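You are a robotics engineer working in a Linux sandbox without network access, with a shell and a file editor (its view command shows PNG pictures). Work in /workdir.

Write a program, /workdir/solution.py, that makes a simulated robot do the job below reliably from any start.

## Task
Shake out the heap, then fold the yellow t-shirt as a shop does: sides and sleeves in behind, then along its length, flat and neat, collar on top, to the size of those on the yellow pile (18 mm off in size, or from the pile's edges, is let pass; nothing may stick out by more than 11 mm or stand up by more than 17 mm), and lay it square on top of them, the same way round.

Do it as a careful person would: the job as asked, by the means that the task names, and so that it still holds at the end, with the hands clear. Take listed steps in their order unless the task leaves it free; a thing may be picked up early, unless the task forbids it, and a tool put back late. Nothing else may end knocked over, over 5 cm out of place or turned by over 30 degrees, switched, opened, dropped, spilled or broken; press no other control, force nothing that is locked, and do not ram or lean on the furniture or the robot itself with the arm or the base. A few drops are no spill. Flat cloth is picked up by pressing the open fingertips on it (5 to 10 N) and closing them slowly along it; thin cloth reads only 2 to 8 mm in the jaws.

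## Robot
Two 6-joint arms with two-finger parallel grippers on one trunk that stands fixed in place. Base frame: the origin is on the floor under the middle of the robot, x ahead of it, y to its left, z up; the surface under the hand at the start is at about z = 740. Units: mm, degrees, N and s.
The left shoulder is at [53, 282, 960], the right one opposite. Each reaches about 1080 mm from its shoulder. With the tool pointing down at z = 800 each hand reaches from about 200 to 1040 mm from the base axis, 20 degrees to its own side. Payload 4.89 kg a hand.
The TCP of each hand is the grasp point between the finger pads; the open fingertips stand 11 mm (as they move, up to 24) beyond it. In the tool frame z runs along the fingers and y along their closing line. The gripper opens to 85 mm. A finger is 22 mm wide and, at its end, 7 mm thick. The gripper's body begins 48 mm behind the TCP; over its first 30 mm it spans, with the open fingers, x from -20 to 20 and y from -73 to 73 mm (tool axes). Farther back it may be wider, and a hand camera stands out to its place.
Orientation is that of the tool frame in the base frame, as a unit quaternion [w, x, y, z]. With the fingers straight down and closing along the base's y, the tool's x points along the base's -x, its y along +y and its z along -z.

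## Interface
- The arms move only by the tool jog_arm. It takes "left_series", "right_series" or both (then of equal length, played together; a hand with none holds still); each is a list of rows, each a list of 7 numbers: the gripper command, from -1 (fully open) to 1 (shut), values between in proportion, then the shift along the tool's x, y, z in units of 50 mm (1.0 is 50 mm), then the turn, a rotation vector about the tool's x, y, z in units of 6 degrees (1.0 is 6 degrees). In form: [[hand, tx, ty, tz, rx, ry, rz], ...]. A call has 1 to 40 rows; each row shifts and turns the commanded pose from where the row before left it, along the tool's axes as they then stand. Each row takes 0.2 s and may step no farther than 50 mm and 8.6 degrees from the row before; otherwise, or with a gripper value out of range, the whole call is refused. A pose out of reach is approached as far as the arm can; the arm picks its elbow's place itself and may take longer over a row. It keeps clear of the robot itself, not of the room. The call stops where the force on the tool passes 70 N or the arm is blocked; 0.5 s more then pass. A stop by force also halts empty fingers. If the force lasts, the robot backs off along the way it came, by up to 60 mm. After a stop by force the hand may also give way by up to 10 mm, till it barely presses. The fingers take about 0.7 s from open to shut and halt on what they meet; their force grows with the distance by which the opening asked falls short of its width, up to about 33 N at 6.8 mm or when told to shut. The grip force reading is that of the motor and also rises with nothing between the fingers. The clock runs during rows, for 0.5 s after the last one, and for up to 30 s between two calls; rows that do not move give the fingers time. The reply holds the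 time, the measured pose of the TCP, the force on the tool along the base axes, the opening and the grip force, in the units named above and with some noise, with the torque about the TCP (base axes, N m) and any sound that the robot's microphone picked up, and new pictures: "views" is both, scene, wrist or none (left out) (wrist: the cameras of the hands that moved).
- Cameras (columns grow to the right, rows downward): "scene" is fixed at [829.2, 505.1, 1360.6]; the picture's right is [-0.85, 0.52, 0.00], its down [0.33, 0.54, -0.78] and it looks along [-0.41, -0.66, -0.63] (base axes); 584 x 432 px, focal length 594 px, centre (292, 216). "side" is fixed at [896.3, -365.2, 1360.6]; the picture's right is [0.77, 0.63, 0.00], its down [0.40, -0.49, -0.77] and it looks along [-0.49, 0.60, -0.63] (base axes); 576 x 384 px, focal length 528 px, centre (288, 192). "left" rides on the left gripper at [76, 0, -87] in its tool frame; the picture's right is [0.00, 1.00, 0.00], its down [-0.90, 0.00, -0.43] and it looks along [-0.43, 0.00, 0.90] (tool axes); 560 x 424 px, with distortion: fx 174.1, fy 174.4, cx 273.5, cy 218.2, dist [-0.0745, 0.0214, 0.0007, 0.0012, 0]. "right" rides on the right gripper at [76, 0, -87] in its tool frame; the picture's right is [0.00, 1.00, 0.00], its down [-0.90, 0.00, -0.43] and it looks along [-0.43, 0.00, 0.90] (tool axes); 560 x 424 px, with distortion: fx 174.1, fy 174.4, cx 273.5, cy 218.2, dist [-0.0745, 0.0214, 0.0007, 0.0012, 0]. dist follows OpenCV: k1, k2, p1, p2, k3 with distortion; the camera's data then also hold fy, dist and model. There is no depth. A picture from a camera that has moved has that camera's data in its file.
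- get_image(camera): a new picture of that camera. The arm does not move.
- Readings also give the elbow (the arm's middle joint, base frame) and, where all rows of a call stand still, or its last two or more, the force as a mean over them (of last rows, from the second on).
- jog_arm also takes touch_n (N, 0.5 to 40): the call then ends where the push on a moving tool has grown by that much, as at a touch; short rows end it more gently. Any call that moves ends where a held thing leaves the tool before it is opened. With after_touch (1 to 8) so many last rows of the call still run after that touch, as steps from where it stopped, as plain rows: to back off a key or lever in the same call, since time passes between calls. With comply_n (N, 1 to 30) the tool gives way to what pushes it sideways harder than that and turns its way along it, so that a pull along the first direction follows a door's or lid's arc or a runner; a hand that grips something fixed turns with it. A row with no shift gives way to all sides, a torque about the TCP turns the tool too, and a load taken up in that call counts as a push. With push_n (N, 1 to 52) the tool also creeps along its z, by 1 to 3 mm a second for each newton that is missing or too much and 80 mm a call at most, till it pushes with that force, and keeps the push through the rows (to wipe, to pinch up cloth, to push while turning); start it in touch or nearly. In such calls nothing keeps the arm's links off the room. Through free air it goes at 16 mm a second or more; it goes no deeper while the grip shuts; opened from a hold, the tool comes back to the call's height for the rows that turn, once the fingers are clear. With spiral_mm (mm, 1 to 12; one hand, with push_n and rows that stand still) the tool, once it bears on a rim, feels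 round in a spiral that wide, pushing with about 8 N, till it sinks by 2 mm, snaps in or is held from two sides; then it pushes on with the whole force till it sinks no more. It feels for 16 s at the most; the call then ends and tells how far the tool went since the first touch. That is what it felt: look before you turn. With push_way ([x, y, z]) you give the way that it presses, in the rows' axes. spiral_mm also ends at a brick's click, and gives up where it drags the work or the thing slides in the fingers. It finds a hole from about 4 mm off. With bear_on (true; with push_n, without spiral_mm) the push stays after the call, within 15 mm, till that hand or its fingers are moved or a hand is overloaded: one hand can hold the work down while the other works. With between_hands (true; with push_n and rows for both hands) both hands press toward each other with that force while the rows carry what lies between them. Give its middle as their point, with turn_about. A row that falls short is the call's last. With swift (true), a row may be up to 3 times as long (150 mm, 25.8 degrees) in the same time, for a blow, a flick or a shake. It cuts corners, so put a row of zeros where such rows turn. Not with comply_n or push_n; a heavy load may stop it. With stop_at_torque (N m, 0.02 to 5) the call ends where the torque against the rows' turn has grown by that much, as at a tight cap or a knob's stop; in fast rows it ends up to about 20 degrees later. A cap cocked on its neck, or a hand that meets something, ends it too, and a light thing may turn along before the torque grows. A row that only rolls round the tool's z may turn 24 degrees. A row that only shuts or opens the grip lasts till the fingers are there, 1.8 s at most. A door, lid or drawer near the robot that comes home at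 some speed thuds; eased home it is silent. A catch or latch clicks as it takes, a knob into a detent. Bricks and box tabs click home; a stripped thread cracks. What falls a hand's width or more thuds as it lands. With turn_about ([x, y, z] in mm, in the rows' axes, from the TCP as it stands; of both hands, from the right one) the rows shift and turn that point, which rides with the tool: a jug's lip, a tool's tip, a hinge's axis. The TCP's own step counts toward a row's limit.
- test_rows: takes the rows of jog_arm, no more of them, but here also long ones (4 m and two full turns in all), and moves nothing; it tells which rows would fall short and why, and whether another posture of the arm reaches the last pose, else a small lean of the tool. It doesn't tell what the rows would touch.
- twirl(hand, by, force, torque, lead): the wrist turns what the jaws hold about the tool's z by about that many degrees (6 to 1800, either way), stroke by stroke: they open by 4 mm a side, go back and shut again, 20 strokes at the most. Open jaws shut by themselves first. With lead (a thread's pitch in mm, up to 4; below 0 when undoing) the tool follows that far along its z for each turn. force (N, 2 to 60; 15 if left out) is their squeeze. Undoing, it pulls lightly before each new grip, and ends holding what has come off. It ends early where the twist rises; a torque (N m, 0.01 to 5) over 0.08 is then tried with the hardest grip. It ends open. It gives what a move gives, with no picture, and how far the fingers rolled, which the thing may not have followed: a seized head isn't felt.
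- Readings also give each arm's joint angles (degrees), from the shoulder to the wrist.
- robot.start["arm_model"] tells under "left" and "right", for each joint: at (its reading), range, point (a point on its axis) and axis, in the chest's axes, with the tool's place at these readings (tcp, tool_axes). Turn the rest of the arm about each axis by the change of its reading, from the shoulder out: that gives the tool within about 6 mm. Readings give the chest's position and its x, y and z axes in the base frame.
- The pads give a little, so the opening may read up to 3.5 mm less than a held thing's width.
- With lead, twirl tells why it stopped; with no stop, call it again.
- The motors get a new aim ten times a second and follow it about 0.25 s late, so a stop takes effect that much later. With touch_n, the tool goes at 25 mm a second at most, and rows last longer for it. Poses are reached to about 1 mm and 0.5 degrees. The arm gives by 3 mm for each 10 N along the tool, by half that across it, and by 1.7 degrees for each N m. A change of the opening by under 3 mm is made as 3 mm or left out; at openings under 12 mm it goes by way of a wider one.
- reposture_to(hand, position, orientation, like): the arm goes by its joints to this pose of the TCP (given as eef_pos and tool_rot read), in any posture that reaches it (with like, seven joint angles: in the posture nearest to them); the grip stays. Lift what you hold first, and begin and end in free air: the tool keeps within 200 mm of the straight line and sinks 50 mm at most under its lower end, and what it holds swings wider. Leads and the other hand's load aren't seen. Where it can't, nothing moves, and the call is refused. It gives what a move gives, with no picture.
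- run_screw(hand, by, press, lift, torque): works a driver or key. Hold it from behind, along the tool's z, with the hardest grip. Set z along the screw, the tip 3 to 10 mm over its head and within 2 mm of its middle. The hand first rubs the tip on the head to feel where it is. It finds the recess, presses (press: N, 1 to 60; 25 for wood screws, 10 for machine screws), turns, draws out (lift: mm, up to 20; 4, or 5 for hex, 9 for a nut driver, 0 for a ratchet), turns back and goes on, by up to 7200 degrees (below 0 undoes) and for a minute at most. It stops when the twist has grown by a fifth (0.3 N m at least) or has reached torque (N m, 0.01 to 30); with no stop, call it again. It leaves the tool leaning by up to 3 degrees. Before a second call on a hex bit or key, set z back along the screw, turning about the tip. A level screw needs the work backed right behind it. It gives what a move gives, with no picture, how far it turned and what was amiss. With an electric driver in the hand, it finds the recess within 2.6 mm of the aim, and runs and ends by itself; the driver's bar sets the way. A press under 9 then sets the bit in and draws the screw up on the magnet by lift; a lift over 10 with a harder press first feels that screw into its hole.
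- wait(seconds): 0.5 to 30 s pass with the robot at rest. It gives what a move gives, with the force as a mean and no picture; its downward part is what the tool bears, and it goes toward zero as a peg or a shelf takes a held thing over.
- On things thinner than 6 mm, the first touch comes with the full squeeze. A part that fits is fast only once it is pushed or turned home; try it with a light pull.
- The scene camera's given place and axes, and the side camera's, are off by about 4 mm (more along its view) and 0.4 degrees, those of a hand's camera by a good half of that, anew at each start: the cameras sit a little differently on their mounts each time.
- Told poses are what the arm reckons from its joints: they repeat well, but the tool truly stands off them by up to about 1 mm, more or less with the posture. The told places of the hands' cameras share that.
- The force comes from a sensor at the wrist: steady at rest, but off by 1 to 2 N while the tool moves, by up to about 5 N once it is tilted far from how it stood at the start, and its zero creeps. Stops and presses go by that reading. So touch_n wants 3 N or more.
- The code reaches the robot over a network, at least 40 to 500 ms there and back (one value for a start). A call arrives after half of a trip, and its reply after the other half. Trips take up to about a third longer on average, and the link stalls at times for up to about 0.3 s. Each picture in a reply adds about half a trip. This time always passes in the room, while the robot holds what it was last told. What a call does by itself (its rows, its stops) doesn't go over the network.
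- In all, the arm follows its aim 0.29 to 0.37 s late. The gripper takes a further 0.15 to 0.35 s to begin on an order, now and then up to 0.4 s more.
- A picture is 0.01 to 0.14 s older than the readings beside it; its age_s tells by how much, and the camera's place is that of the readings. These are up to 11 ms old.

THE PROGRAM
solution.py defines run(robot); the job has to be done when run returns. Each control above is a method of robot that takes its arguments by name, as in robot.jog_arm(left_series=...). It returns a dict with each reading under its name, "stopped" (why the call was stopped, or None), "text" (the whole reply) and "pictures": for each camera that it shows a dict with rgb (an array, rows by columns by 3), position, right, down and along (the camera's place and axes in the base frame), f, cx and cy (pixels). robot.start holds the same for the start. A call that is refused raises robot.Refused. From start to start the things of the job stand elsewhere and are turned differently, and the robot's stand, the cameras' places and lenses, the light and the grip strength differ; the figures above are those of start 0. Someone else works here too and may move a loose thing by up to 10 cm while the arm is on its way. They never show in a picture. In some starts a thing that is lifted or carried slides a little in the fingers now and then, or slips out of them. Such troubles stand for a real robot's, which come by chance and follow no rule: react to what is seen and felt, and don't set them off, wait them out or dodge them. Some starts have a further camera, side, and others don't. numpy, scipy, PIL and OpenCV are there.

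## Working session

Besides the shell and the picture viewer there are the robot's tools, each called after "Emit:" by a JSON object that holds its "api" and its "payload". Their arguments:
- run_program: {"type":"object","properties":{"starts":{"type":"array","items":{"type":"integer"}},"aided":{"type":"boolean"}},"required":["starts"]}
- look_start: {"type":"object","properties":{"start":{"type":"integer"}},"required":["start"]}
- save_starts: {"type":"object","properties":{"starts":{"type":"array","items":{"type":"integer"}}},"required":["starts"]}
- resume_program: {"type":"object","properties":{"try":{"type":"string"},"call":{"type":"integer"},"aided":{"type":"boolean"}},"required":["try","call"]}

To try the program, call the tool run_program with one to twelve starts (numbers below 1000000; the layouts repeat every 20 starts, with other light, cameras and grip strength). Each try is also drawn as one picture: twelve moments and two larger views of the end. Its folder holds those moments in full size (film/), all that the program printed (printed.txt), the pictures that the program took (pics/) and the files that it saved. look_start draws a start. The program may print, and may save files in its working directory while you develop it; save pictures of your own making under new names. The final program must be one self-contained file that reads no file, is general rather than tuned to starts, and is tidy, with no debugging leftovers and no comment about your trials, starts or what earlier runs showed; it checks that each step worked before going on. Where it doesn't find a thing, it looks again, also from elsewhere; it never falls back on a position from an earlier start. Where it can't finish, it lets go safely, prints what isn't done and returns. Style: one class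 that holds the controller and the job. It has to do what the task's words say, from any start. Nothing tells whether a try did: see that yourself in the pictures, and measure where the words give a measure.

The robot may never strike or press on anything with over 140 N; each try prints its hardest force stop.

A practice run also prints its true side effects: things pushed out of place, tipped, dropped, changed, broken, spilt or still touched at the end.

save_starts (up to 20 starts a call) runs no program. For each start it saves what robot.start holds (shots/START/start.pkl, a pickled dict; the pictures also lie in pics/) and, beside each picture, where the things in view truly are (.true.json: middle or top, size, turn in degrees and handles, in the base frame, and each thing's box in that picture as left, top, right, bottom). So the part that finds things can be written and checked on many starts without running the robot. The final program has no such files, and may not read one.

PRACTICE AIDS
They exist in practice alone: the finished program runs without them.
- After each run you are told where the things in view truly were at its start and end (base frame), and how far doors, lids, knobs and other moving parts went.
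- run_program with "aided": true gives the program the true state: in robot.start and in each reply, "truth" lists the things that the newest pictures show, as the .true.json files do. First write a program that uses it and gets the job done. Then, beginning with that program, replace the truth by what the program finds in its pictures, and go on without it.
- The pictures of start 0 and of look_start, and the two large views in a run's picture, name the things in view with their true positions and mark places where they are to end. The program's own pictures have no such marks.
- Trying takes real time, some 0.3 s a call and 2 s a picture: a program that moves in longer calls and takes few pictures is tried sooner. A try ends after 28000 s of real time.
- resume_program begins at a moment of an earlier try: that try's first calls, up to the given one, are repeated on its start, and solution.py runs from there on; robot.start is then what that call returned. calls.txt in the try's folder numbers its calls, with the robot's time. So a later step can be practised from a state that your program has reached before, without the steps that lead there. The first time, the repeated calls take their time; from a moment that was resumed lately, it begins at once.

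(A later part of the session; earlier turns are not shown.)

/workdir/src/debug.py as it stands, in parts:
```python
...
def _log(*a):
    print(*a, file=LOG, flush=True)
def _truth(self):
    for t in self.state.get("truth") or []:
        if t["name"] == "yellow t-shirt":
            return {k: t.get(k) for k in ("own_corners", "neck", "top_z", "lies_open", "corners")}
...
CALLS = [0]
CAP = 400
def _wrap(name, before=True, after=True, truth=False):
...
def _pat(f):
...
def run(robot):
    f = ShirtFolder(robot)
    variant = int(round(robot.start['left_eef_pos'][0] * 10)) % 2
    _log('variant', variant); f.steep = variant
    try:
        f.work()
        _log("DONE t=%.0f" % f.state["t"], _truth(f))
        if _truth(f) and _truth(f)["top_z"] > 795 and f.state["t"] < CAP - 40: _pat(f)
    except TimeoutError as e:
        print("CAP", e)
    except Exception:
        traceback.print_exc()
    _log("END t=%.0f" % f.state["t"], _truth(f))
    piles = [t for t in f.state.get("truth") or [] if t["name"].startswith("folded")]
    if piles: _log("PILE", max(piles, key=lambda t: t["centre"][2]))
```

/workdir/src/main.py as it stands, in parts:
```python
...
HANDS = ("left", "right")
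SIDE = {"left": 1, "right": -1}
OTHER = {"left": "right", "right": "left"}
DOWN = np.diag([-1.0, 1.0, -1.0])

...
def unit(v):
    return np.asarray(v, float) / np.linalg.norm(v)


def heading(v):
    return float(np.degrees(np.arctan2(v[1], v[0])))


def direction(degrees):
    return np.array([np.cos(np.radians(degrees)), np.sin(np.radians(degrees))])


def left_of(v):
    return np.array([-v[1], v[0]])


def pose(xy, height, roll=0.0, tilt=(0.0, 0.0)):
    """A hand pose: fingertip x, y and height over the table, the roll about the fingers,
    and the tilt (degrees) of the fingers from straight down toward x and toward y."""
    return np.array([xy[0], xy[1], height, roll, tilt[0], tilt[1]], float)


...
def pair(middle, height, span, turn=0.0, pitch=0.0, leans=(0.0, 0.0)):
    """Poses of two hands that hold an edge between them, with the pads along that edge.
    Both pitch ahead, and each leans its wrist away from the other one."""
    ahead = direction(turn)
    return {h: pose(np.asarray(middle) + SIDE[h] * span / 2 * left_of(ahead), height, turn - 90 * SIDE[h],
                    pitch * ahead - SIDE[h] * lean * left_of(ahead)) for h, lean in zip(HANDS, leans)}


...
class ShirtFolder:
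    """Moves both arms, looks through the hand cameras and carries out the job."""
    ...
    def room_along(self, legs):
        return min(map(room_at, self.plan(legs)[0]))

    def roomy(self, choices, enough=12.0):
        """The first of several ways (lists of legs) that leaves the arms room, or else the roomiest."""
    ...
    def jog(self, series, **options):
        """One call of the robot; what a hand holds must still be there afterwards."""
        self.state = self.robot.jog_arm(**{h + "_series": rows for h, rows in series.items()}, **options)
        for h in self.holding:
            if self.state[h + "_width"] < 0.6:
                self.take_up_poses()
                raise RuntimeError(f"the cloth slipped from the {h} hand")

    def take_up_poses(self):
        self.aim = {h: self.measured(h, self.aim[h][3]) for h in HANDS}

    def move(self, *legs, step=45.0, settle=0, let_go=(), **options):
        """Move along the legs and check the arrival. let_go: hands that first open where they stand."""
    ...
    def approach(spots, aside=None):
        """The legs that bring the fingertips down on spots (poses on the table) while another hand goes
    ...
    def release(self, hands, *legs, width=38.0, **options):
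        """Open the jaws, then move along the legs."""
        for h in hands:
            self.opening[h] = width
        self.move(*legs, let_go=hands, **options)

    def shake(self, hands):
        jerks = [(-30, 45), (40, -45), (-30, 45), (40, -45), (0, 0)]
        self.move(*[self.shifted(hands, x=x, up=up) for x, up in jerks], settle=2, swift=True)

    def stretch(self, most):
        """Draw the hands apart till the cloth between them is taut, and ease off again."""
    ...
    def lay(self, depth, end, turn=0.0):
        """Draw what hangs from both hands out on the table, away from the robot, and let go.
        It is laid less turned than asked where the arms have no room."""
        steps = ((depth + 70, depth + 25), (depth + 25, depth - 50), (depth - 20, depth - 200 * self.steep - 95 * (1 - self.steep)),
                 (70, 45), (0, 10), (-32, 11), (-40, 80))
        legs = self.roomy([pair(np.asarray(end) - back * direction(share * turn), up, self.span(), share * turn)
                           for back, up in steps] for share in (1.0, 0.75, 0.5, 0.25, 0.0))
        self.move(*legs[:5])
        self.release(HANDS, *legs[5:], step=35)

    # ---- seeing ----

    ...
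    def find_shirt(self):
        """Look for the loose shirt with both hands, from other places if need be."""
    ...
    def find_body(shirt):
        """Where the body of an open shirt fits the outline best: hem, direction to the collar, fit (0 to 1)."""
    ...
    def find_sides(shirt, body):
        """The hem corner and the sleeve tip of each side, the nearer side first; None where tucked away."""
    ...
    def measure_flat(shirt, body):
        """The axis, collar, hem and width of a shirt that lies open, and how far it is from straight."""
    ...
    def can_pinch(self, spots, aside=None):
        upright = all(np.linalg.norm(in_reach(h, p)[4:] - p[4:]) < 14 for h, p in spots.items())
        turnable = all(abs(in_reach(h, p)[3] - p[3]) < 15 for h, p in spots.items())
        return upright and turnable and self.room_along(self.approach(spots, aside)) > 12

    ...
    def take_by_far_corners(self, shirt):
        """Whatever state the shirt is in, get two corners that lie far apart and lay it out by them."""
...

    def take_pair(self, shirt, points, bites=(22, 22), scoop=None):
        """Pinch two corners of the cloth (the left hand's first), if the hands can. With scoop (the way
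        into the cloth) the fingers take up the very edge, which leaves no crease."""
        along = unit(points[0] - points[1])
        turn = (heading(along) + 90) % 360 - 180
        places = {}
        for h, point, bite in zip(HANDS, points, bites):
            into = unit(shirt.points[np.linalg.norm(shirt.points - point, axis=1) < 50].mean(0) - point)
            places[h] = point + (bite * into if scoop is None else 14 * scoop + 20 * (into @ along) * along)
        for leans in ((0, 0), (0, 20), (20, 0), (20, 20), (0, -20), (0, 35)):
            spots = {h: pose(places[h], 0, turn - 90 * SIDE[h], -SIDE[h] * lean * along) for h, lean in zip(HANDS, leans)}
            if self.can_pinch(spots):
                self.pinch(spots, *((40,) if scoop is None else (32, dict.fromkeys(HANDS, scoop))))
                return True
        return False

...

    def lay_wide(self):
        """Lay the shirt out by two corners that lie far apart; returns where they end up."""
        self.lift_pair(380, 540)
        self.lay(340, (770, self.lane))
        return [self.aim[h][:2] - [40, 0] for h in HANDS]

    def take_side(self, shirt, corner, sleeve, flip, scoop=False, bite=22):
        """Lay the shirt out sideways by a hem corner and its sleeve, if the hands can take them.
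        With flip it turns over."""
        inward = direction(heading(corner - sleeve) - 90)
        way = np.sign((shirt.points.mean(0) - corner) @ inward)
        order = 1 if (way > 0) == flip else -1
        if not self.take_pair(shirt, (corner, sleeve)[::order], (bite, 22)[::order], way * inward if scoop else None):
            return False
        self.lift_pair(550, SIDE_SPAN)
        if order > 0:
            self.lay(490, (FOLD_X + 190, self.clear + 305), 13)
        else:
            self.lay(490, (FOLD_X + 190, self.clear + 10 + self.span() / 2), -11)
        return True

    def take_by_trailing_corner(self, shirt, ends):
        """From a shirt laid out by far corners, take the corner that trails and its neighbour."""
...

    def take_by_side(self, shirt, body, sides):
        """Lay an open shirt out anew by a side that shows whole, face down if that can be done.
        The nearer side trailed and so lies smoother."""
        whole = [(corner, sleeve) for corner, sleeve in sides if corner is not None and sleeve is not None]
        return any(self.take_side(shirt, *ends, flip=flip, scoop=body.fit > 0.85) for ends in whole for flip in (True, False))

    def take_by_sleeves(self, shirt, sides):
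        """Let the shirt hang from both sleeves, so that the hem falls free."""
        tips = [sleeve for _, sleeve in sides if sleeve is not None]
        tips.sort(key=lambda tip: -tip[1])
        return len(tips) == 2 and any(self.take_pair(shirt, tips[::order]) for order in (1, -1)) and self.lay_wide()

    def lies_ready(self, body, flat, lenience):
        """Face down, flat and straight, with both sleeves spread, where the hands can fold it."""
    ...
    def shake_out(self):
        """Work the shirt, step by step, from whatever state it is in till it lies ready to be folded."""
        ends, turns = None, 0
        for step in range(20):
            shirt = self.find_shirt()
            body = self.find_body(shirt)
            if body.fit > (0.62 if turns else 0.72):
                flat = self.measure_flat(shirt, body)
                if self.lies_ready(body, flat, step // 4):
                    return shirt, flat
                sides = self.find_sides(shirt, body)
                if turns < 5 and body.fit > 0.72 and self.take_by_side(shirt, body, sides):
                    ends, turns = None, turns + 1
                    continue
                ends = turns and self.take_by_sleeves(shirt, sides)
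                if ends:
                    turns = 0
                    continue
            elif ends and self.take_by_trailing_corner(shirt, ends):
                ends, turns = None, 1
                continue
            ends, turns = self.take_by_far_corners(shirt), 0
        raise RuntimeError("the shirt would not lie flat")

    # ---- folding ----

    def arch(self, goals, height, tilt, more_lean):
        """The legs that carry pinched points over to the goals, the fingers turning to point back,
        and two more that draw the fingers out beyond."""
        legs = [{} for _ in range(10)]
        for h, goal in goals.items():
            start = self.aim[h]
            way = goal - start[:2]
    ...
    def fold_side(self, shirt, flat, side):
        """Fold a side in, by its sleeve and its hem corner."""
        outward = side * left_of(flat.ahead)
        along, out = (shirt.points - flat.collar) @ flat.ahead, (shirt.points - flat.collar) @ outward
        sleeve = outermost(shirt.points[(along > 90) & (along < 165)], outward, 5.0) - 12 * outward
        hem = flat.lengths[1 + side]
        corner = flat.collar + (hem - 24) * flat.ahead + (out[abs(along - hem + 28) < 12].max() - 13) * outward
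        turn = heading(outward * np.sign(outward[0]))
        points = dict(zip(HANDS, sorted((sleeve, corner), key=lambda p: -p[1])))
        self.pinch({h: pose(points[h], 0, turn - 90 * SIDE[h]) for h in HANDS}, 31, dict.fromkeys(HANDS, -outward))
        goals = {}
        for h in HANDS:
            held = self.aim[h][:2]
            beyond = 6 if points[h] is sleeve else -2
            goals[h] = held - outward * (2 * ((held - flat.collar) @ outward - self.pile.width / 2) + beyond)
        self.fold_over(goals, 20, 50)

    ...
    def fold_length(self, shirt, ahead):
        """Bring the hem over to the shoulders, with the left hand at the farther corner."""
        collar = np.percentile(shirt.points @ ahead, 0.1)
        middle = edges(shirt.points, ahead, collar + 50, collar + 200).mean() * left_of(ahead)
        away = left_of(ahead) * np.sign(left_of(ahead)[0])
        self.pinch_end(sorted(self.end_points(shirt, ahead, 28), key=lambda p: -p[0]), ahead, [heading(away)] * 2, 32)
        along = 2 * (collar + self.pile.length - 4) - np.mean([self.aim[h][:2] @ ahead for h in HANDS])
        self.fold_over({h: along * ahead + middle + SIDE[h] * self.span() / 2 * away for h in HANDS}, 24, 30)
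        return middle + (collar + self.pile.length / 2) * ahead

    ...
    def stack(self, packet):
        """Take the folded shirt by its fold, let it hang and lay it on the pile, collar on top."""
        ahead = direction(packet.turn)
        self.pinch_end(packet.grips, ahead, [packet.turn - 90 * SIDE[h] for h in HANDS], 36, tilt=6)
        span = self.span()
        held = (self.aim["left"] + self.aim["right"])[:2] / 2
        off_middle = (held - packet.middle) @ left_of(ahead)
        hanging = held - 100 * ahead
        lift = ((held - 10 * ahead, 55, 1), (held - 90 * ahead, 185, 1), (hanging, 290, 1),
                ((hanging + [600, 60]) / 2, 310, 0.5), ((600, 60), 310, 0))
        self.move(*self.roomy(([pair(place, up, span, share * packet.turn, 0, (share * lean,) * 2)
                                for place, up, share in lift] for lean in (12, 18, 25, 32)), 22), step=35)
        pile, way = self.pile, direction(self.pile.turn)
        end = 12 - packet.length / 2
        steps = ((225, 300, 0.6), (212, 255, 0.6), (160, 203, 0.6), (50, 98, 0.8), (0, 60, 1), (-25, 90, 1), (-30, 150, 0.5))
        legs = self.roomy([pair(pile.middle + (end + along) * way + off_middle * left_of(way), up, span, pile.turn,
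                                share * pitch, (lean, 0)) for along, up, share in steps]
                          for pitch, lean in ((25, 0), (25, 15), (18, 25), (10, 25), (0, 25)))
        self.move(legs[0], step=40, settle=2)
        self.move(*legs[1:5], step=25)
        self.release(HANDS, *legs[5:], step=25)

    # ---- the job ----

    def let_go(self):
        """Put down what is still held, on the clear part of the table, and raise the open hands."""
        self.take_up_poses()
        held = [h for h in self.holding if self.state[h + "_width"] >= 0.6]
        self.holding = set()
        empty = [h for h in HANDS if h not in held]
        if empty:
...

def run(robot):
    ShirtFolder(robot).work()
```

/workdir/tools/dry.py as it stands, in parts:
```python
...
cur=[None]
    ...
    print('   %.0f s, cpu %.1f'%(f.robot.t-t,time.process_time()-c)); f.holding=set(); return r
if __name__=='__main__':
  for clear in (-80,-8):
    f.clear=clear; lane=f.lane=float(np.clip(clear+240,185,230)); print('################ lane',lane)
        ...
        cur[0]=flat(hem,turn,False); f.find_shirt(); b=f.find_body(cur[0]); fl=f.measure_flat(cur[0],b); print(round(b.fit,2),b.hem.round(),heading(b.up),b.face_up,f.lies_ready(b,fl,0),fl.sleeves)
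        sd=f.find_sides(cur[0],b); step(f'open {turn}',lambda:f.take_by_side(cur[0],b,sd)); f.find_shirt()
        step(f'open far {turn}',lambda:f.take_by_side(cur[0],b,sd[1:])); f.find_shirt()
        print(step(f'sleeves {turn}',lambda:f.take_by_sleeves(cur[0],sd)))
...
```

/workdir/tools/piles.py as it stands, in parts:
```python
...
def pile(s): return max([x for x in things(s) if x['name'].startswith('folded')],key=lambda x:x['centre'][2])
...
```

```bash
cd /workdir && cp src/main.py dev/main_v4.py && python3 - <<'EOF'
s=open('src/main.py').read()
def rep(a,b):
    global s
    assert s.count(a)==1,(s.count(a),a)
    s=s.replace(a,b)
def cut(a,b,new):
    global s
    i=s.index(a); j=s.index(b,i); s=s[:i]+new+s[j:]
cut('    def take_pair(self','    def lay_wide(self','''    def lifts(self, start, height):
        """Ways to lift what both hands hold at these poses till it hangs in front of the robot."""
        middle = (start["left"] + start["right"])[:2] / 2
        between = (start["left"] - start["right"])[:2]
        span, turn = np.linalg.norm(between), (heading(between) + 90) % 360 - 180
        leans = np.array([-SIDE[h] * start[h][4:] @ between / span for h in HANDS])
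        goal = np.array([500.0, self.lane])
        for lag, rise in ((2.0, 0.6), (1.0, 0.6), (0.5, 1.0), (0.5, 1.6)):
            yield [{h: start[h] + [0, 0, 60, 0, 0, 0] for h in HANDS}] + [
                pair(middle + share * (goal - middle), 70 + share**rise * 310, span, turn * (1 - share**lag), 0,
                     (1 - share**2) * leans) for share in (0.33, 0.67, 1.0)] + [pair(goal, height, span)]

    def take_pair(self, shirt, points, bites=(22, 22), scoop=None):
        """Pinch two corners of the cloth (the left hand's first), if the hands can. With scoop (the way
        into the cloth) the fingers take up the very edge, which leaves no crease."""
        along = unit(points[0] - points[1])
        turn = (heading(along) + 90) % 360 - 180
        bite, width, tilt, mode = self.grip_variant() if scoop is not None else (0, 40, 0, "")
        places = {}
        for h, point, b in zip(HANDS, points, bites):
            into = unit(shirt.points[np.linalg.norm(shirt.points - point, axis=1) < 50].mean(0) - point)
            places[h] = point + (b * into if scoop is None else (bite - width / 2) * scoop + 20 * (into @ along) * along)
            if mode == "across" and h == self.hem_hand:
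                places[h] = point + 7 * scoop + 24 * np.sign(into @ along) * along
        dip = 0 if scoop is None else tilt * scoop
        for leans in ((0, 0), (0, 20), (20, 0), (20, 20), (0, -20), (0, 35)):
            spots = {h: pose(places[h], 0, turn - 90 * SIDE[h], dip - SIDE[h] * lean * along) for h, lean in zip(HANDS, leans)}
            if self.can_pinch(spots) and any(self.room_along(self.approach(spots) + legs) > 10 for legs in self.lifts(spots, 380)):
                sweep = None if scoop is None or mode == "both" else dict.fromkeys(HANDS, scoop)
                if mode == "across":
                    h = self.hem_hand
                    spots[h][3] += 90 * SIDE[h]
                    spots[h][4:] -= dip
                    sweep[h] = 0.02 * scoop
                    TWIST[h] = 90 * SIDE[h]
                self.pinch(spots, width, sweep)
                return True
        return False

    def grip_variant(self):
        return 30, 36, 6, ""

    def lift_pair(self, height, widest):
        """Lift what both hands hold, stretch it and shake it."""
        self.move(*self.roomy(self.lifts(self.aim, height)))
        self.stretch(min(widest - self.span(), 130))
        self.shake(HANDS)

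''')
rep('''height, turn - 90 * SIDE[h],
''','''height, turn - 90 * SIDE[h] + TWIST[h],
''')
rep('''DOWN = np.diag''','''TWIST = {"left": 0, "right": 0}
DOWN = np.diag''')
rep('''        self.release(HANDS, *legs[5:], step=35)
''','''        self.release(HANDS, *legs[5:], step=35)
        TWIST.update(left=0, right=0)
''')
rep('''        self.take_up_poses()
        held = [h''','''        self.take_up_poses()
        TWIST.update(left=0, right=0)
        held = [h''')
rep('''        if not self.take_pair(shirt, (corner, sleeve)''','''        self.hem_hand = HANDS[::order][0]
        if not self.take_pair(shirt, (corner, sleeve)''')
cut('    def take_by_side(self','    def take_by_sleeves(self','''    def take_by_side(self, shirt, body, sides, flip):
        """Lay an open shirt out anew by a side that shows whole."""
        return any(self.take_side(shirt, corner, sleeve, flip=flip, scoop=body.fit > 0.82)
                   for corner, sleeve in sides if corner is not None and sleeve is not None)

''')
cut('        ends, turns = None, 0','    # ---- folding','''        ends, lays = None, []
        for step in range(24):
            shirt = self.find_shirt()
            body = self.find_body(shirt)
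            if body.fit > (0.62 if lays else 0.72):
                flat = self.measure_flat(shirt, body)
                if self.lies_ready(body, flat, step // 6):
                    return shirt, flat
                sides = self.find_sides(shirt, body)
                for flip in self.flips(body, flat, lays):
                    if self.take_by_side(shirt, body, sides, flip):
                        ends, lays = None, lays + [flip]
                        break
                else:
                    ends = lays != ["sleeves"] * 2 and self.take_by_sleeves(shirt, sides)
                    lays = [lay for lay in lays if lay == "sleeves"][:2 - len(lays)] + ["sleeves"] if ends else []
                    ends = ends or self.take_by_far_corners(shirt)
            elif ends and self.take_by_trailing_corner(shirt, ends):
                ends, lays = None, [True]
            else:
                ends, lays = self.take_by_far_corners(shirt), []
        raise RuntimeError("the shirt would not lie flat")

    def flips(self, body, flat, lays):
        sideways = [lay for lay in lays if lay != "sleeves"]
        if body.fit < 0.72 or len(sideways) >= 3:
            return ()
        if not sideways:
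            return (not body.face_up, body.face_up)
        return (True,) if body.face_up else (False, True)

''')
rep('''        self.pinch({h: pose(points[h], 0, turn - 90 * SIDE[h]) for h in HANDS}, 31, dict.fromkeys(HANDS, -outward))
''','''        self.pinch({h: pose(points[h], 0, turn - 90 * SIDE[h], -6 * outward) for h in HANDS}, 35, dict.fromkeys(HANDS, -outward))
''')
rep("beyond = 6 if points[h] is sleeve else -2","beyond = 2 if points[h] is sleeve else 22")
rep("[heading(away)] * 2, 32)","[heading(away)] * 2, 40, 9)")
rep("(collar + self.pile.length - 4)","(collar + self.pile.length + 9)")
cut('        pile, way = self.pile, direction(self.pile.turn)','    # ---- the job','''        pile, way = self.pile, direction(self.pile.turn)
        end = 14 - packet.length / 2
        steps = ((225, 300, 0.6), (212, 255, 0.6), (160, 203, 0.6), (50, 98, 0.8), (0, 60, 1), (-25, 90, 1), (-28, 150, 0.5))
        legs = self.roomy(([pair(pile.middle + (end + max(along, -back)) * way + off_middle * left_of(way), up,
                                 span + 20 * (along < 0), pile.turn, share * pitch, leans) for along, up, share in steps]
                           for pitch, leans, back in ((22, (15, 10), 28), (15, (25, 10), 28), (10, (30, 5), 12), (0, (30, 0), 0))), 25)
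        self.move(legs[0], step=40, settle=2)
        self.move(*legs[1:5], step=25)
        self.release(HANDS, *legs[5:], step=25)

''')
rep("share * packet.turn, 0, (share * lean,) * 2)","share * packet.turn, 0, (12 + share * lean,) * 2)")
rep("for lean in (12, 18, 25, 32)), 22)","for lean in (0, 6, 13, 20)), 22)")
open('src/main.py','w').write(s)
d=open('src/debug.py').read()
d=d.replace("CAP = 400","CAP = 450")
d=d.replace('''def run(robot):
    f = ShirtFolder(robot)
''','''VARIANTS = [(30, 36, 6, ""), (30, 36, 14, ""), (44, 50, 5, ""), (46, 44, 0, "both"), (30, 36, 6, "across"), (20, 26, 6, "")]
def _experiment(f, seed):
    rng = np.random.default_rng(seed)
    order = list(rng.permutation(len(VARIANTS))) * 9
    pinch = f.pinch
    state = {"v": None}
    def grip_variant():
        state["v"] = order[0]
        return VARIANTS[order[0]]
    def counted(*a, **k):
        if state["v"] is not None and len(a) == 3:
            f.steep = int(rng.integers(2)); _log("GRIP", order.pop(0), "steep", f.steep)
        state["v"] = None
        return pinch(*a, **k)
    f.grip_variant, f.pinch = grip_variant, counted
    ready, flips = f.lies_ready, f.flips
    f.lies_ready = lambda body, flat, lenience: ready(body, flat, 0) and f.state["t"] > 290
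    def more(body, flat, lays):
        if f.state["t"] < 290 and flat and lays and lays[-1] != "sleeves":
            good = flat.lengths.min() > 445 and body.fit > 0.9 or _truth(f) and _truth(f)["lies_open"] > 0.925
            if good and (body.face_up or f.state["t"] < 265): del lays[1:]; return (True,)
        return flips(body, flat, lays)
    f.flips = more

def run(robot):
    f = ShirtFolder(robot)
    _experiment(f, int(abs(robot.start['left_eef_pos'][0]) * 10 + abs(robot.start['right_eef_pos'][1]) * 1000))
''').replace("; f.steep = variant","").replace("if _truth(f) and _truth(f)[\"top_z\"] > 795 and f.state[\"t\"] < CAP - 40: _pat(f)","pass")
open('src/debug.py','w').write(d)
s=open('tools/dry.py').read()
s=s.replace("f.take_by_side(cur[0],b,sd))","f.take_by_side(cur[0],b,sd,True))").replace("f.take_by_side(cur[0],b,sd[1:]))","f.take_by_side(cur[0],b,sd,False))")
s=s.replace("if __name__=='__main__':","if __name__=='__main__':\n  if len(sys.argv)>1: f.grip_variant=lambda:(30,36,6,'across')")
open('tools/dry.py','w').write(s)
EOF
python3 tools/dry.py 2>&1 | cut -c1-170 | grep -v "^   [0-9]* s, cpu [01]" | tr '\n' '~' | sed 's/~     take_side//g' | tr '~' '\n'; python3 tools/dry.py x 2>&1 | grep -E "room|!!|ERR" | cut -c1-170
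```

```text
################ lane 185.0
== far
== trail corner 1 {'flip': True, 'bite': 12} -> True
== trail corner -1 {'flip': True, 'bite': 12} -> True
1.0 [625. 401.] -90.00000000000001 False True [6044. 5920.]
== open -90 {'flip': True, 'scoop': True} -> True
== open far -90 {'flip': False, 'scoop': True} -> False {'flip': False, 'scoop': True} -> True
== sleeves -90
[array([770., 455.]), array([770., -85.])]
1.0 [625. -82.] 90.0 False True [6112. 6028.]
== open 90 {'flip': True, 'scoop': True} -> True
== open far 90 {'flip': False, 'scoop': True} -> False {'flip': False, 'scoop': True} -> True
== sleeves 90
  room 17 {'left': [500.0, 420.0, 380.0, -90.0, 0.0, 0.0], 'right': [500.0, -50.0, 380.0, 90.0, 0.0, 0.0]}
[array([770., 455.]), array([770., -85.])]
1.0 [837. 185.] 180.0 False False [6028. 5984.]
== open 180 {'flip': True, 'scoop': True} -> True
== open far 180 {'flip': False, 'scoop': True} -> True
== sleeves 180
[array([770., 455.]), array([770., -85.])]
1.0 [368. 185.] 0.0 False False [5976. 6056.]
== open 0
  room 17 {'left': [715.0, 428.0, 8.0, -167.0, 1.0, -6.0], 'right': [384.0, 351.0, 8.0, 13.0, 1.0, -6.0]} {'flip': True, 'scoop': True} -> True
== open far 0 {'flip': False, 'scoop': True} -> False {'flip': False, 'scoop': True} -> True
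== sleeves 0
[array([770., 455.]), array([770., -85.])]
#### fold (600, 410) -82
== sides
== length
== stack 16
== stack 11
#### fold (660, 410) -98
== sides
== length
== stack 16
== stack 11
#### fold (600, -80) 82
== sides
== length
  room 20 {'left': [743.0, 357.0, 124.0, -9.0, -23.0, 14.0], 'right': [584.0, 381.0, 124.0, -9.0, 26.0, 6.0]}
== stack 16
  room -2 {'left': [600.0, 141.0, 310.0, -90.0, 0.0, -12.0], 'right': [600.0, -21.0, 310.0, 90.0, 0.0, 12.0]}
== stack 11
  room -2 {'left': [600.0, 141.0, 310.0, -90.0, 0.0, -12.0], 'right': [600.0, -21.0, 310.0, 90.0, 0.0, 12.0]}
#### fold (660, -80) 98
== sides
== length
== stack 16
== stack 11
################ lane 230.0
== far
   65 s, cpu 2.0
== trail corner 1 {'flip': True, 'bite': 12} -> True
== trail corner -1 {'flip': True, 'bite': 12} -> True
1.0 [625. 473.] -90.00000000000001 False True [6044. 5920.]
== open -90 {'flip': True, 'scoop': True} -> True
== open far -90 {'flip': False, 'scoop': True} -> False {'flip': False, 'scoop': True} -> True
== sleeves -90
[array([770., 500.]), array([770., -40.])]
1.0 [625. -10.] 90.0 False True [6112. 6028.]
== open 90 {'flip': True, 'scoop': True} -> True
== open far 90 {'flip': False, 'scoop': True} -> False {'flip': False, 'scoop': True} -> True
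== sleeves 90
False
1.0 [837. 230.] 180.0 False False [6056. 6104.]
== open 180 {'flip': True, 'scoop': True} -> True
== open far 180 {'flip': False, 'scoop': True} -> True
== sleeves 180
[array([770., 500.]), array([770., -40.])]
1.0 [368. 230.] 0.0 False False [6092. 6084.]
== open 0 {'flip': True, 'scoop': True} -> False {'flip': True, 'scoop': True} -> True
== open far 0 {'flip': False, 'scoop': True} -> False {'flip': False, 'scoop': True} -> True
== sleeves 0
[array([770., 500.]), array([770., -40.])]
#### fold (600, 482) -82
== sides
== length
  room 2 {'left': [682.0, 477.0, 8.0, 8.0, -19.0, -12.0], 'right': [523.0, 456.0, 8.0, 8.0, 21.0, -6.0]}
== stack 14
#### fold (660, 482) -98
== sides
== length
== stack 14
#### fold (600, -8) 82
== sides
== length
  room 20 {'left': [737.0, 393.0, 24.0, -9.0, -23.0, 14.0], 'right': [579.0, 417.0, 24.0, -9.0, 26.0, 6.0]}
== stack 14
  room -1 {'left': [600.0, 141.0, 310.0, -90.0, 0.0, -12.0], 'right': [600.0, -21.0, 310.0, 90.0, 0.0, 12.0]}
#### fold (660, -8) 98
== sides
== length
== stack 14
  room 17 {'left': [500.0, 420.0, 380.0, -90.0, 0.0, 0.0], 'right': [500.0, -50.0, 380.0, 90.0, 0.0, 0.0]}
  room 20 {'left': [743.0, 357.0, 124.0, -9.0, -23.0, 14.0], 'right': [584.0, 381.0, 124.0, -9.0, 26.0, 6.0]}
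  room -2 {'left': [600.0, 141.0, 310.0, -90.0, 0.0, -12.0], 'right': [600.0, -21.0, 310.0, 90.0, 0.0, 12.0]}
  room -2 {'left': [600.0, 141.0, 310.0, -90.0, 0.0, -12.0], 'right': [600.0, -21.0, 310.0, 90.0, 0.0, 12.0]}
  room 2 {'left': [682.0, 477.0, 8.0, 8.0, -19.0, -12.0], 'right': [523.0, 456.0, 8.0, 8.0, 21.0, -6.0]}
  room 20 {'left': [737.0, 393.0, 24.0, -9.0, -23.0, 14.0], 'right': [579.0, 417.0, 24.0, -9.0, 26.0, 6.0]}
  room -1 {'left': [600.0, 141.0, 310.0, -90.0, 0.0, -12.0], 'right': [600.0, -21.0, 310.0, 90.0, 0.0, 12.0]}
```

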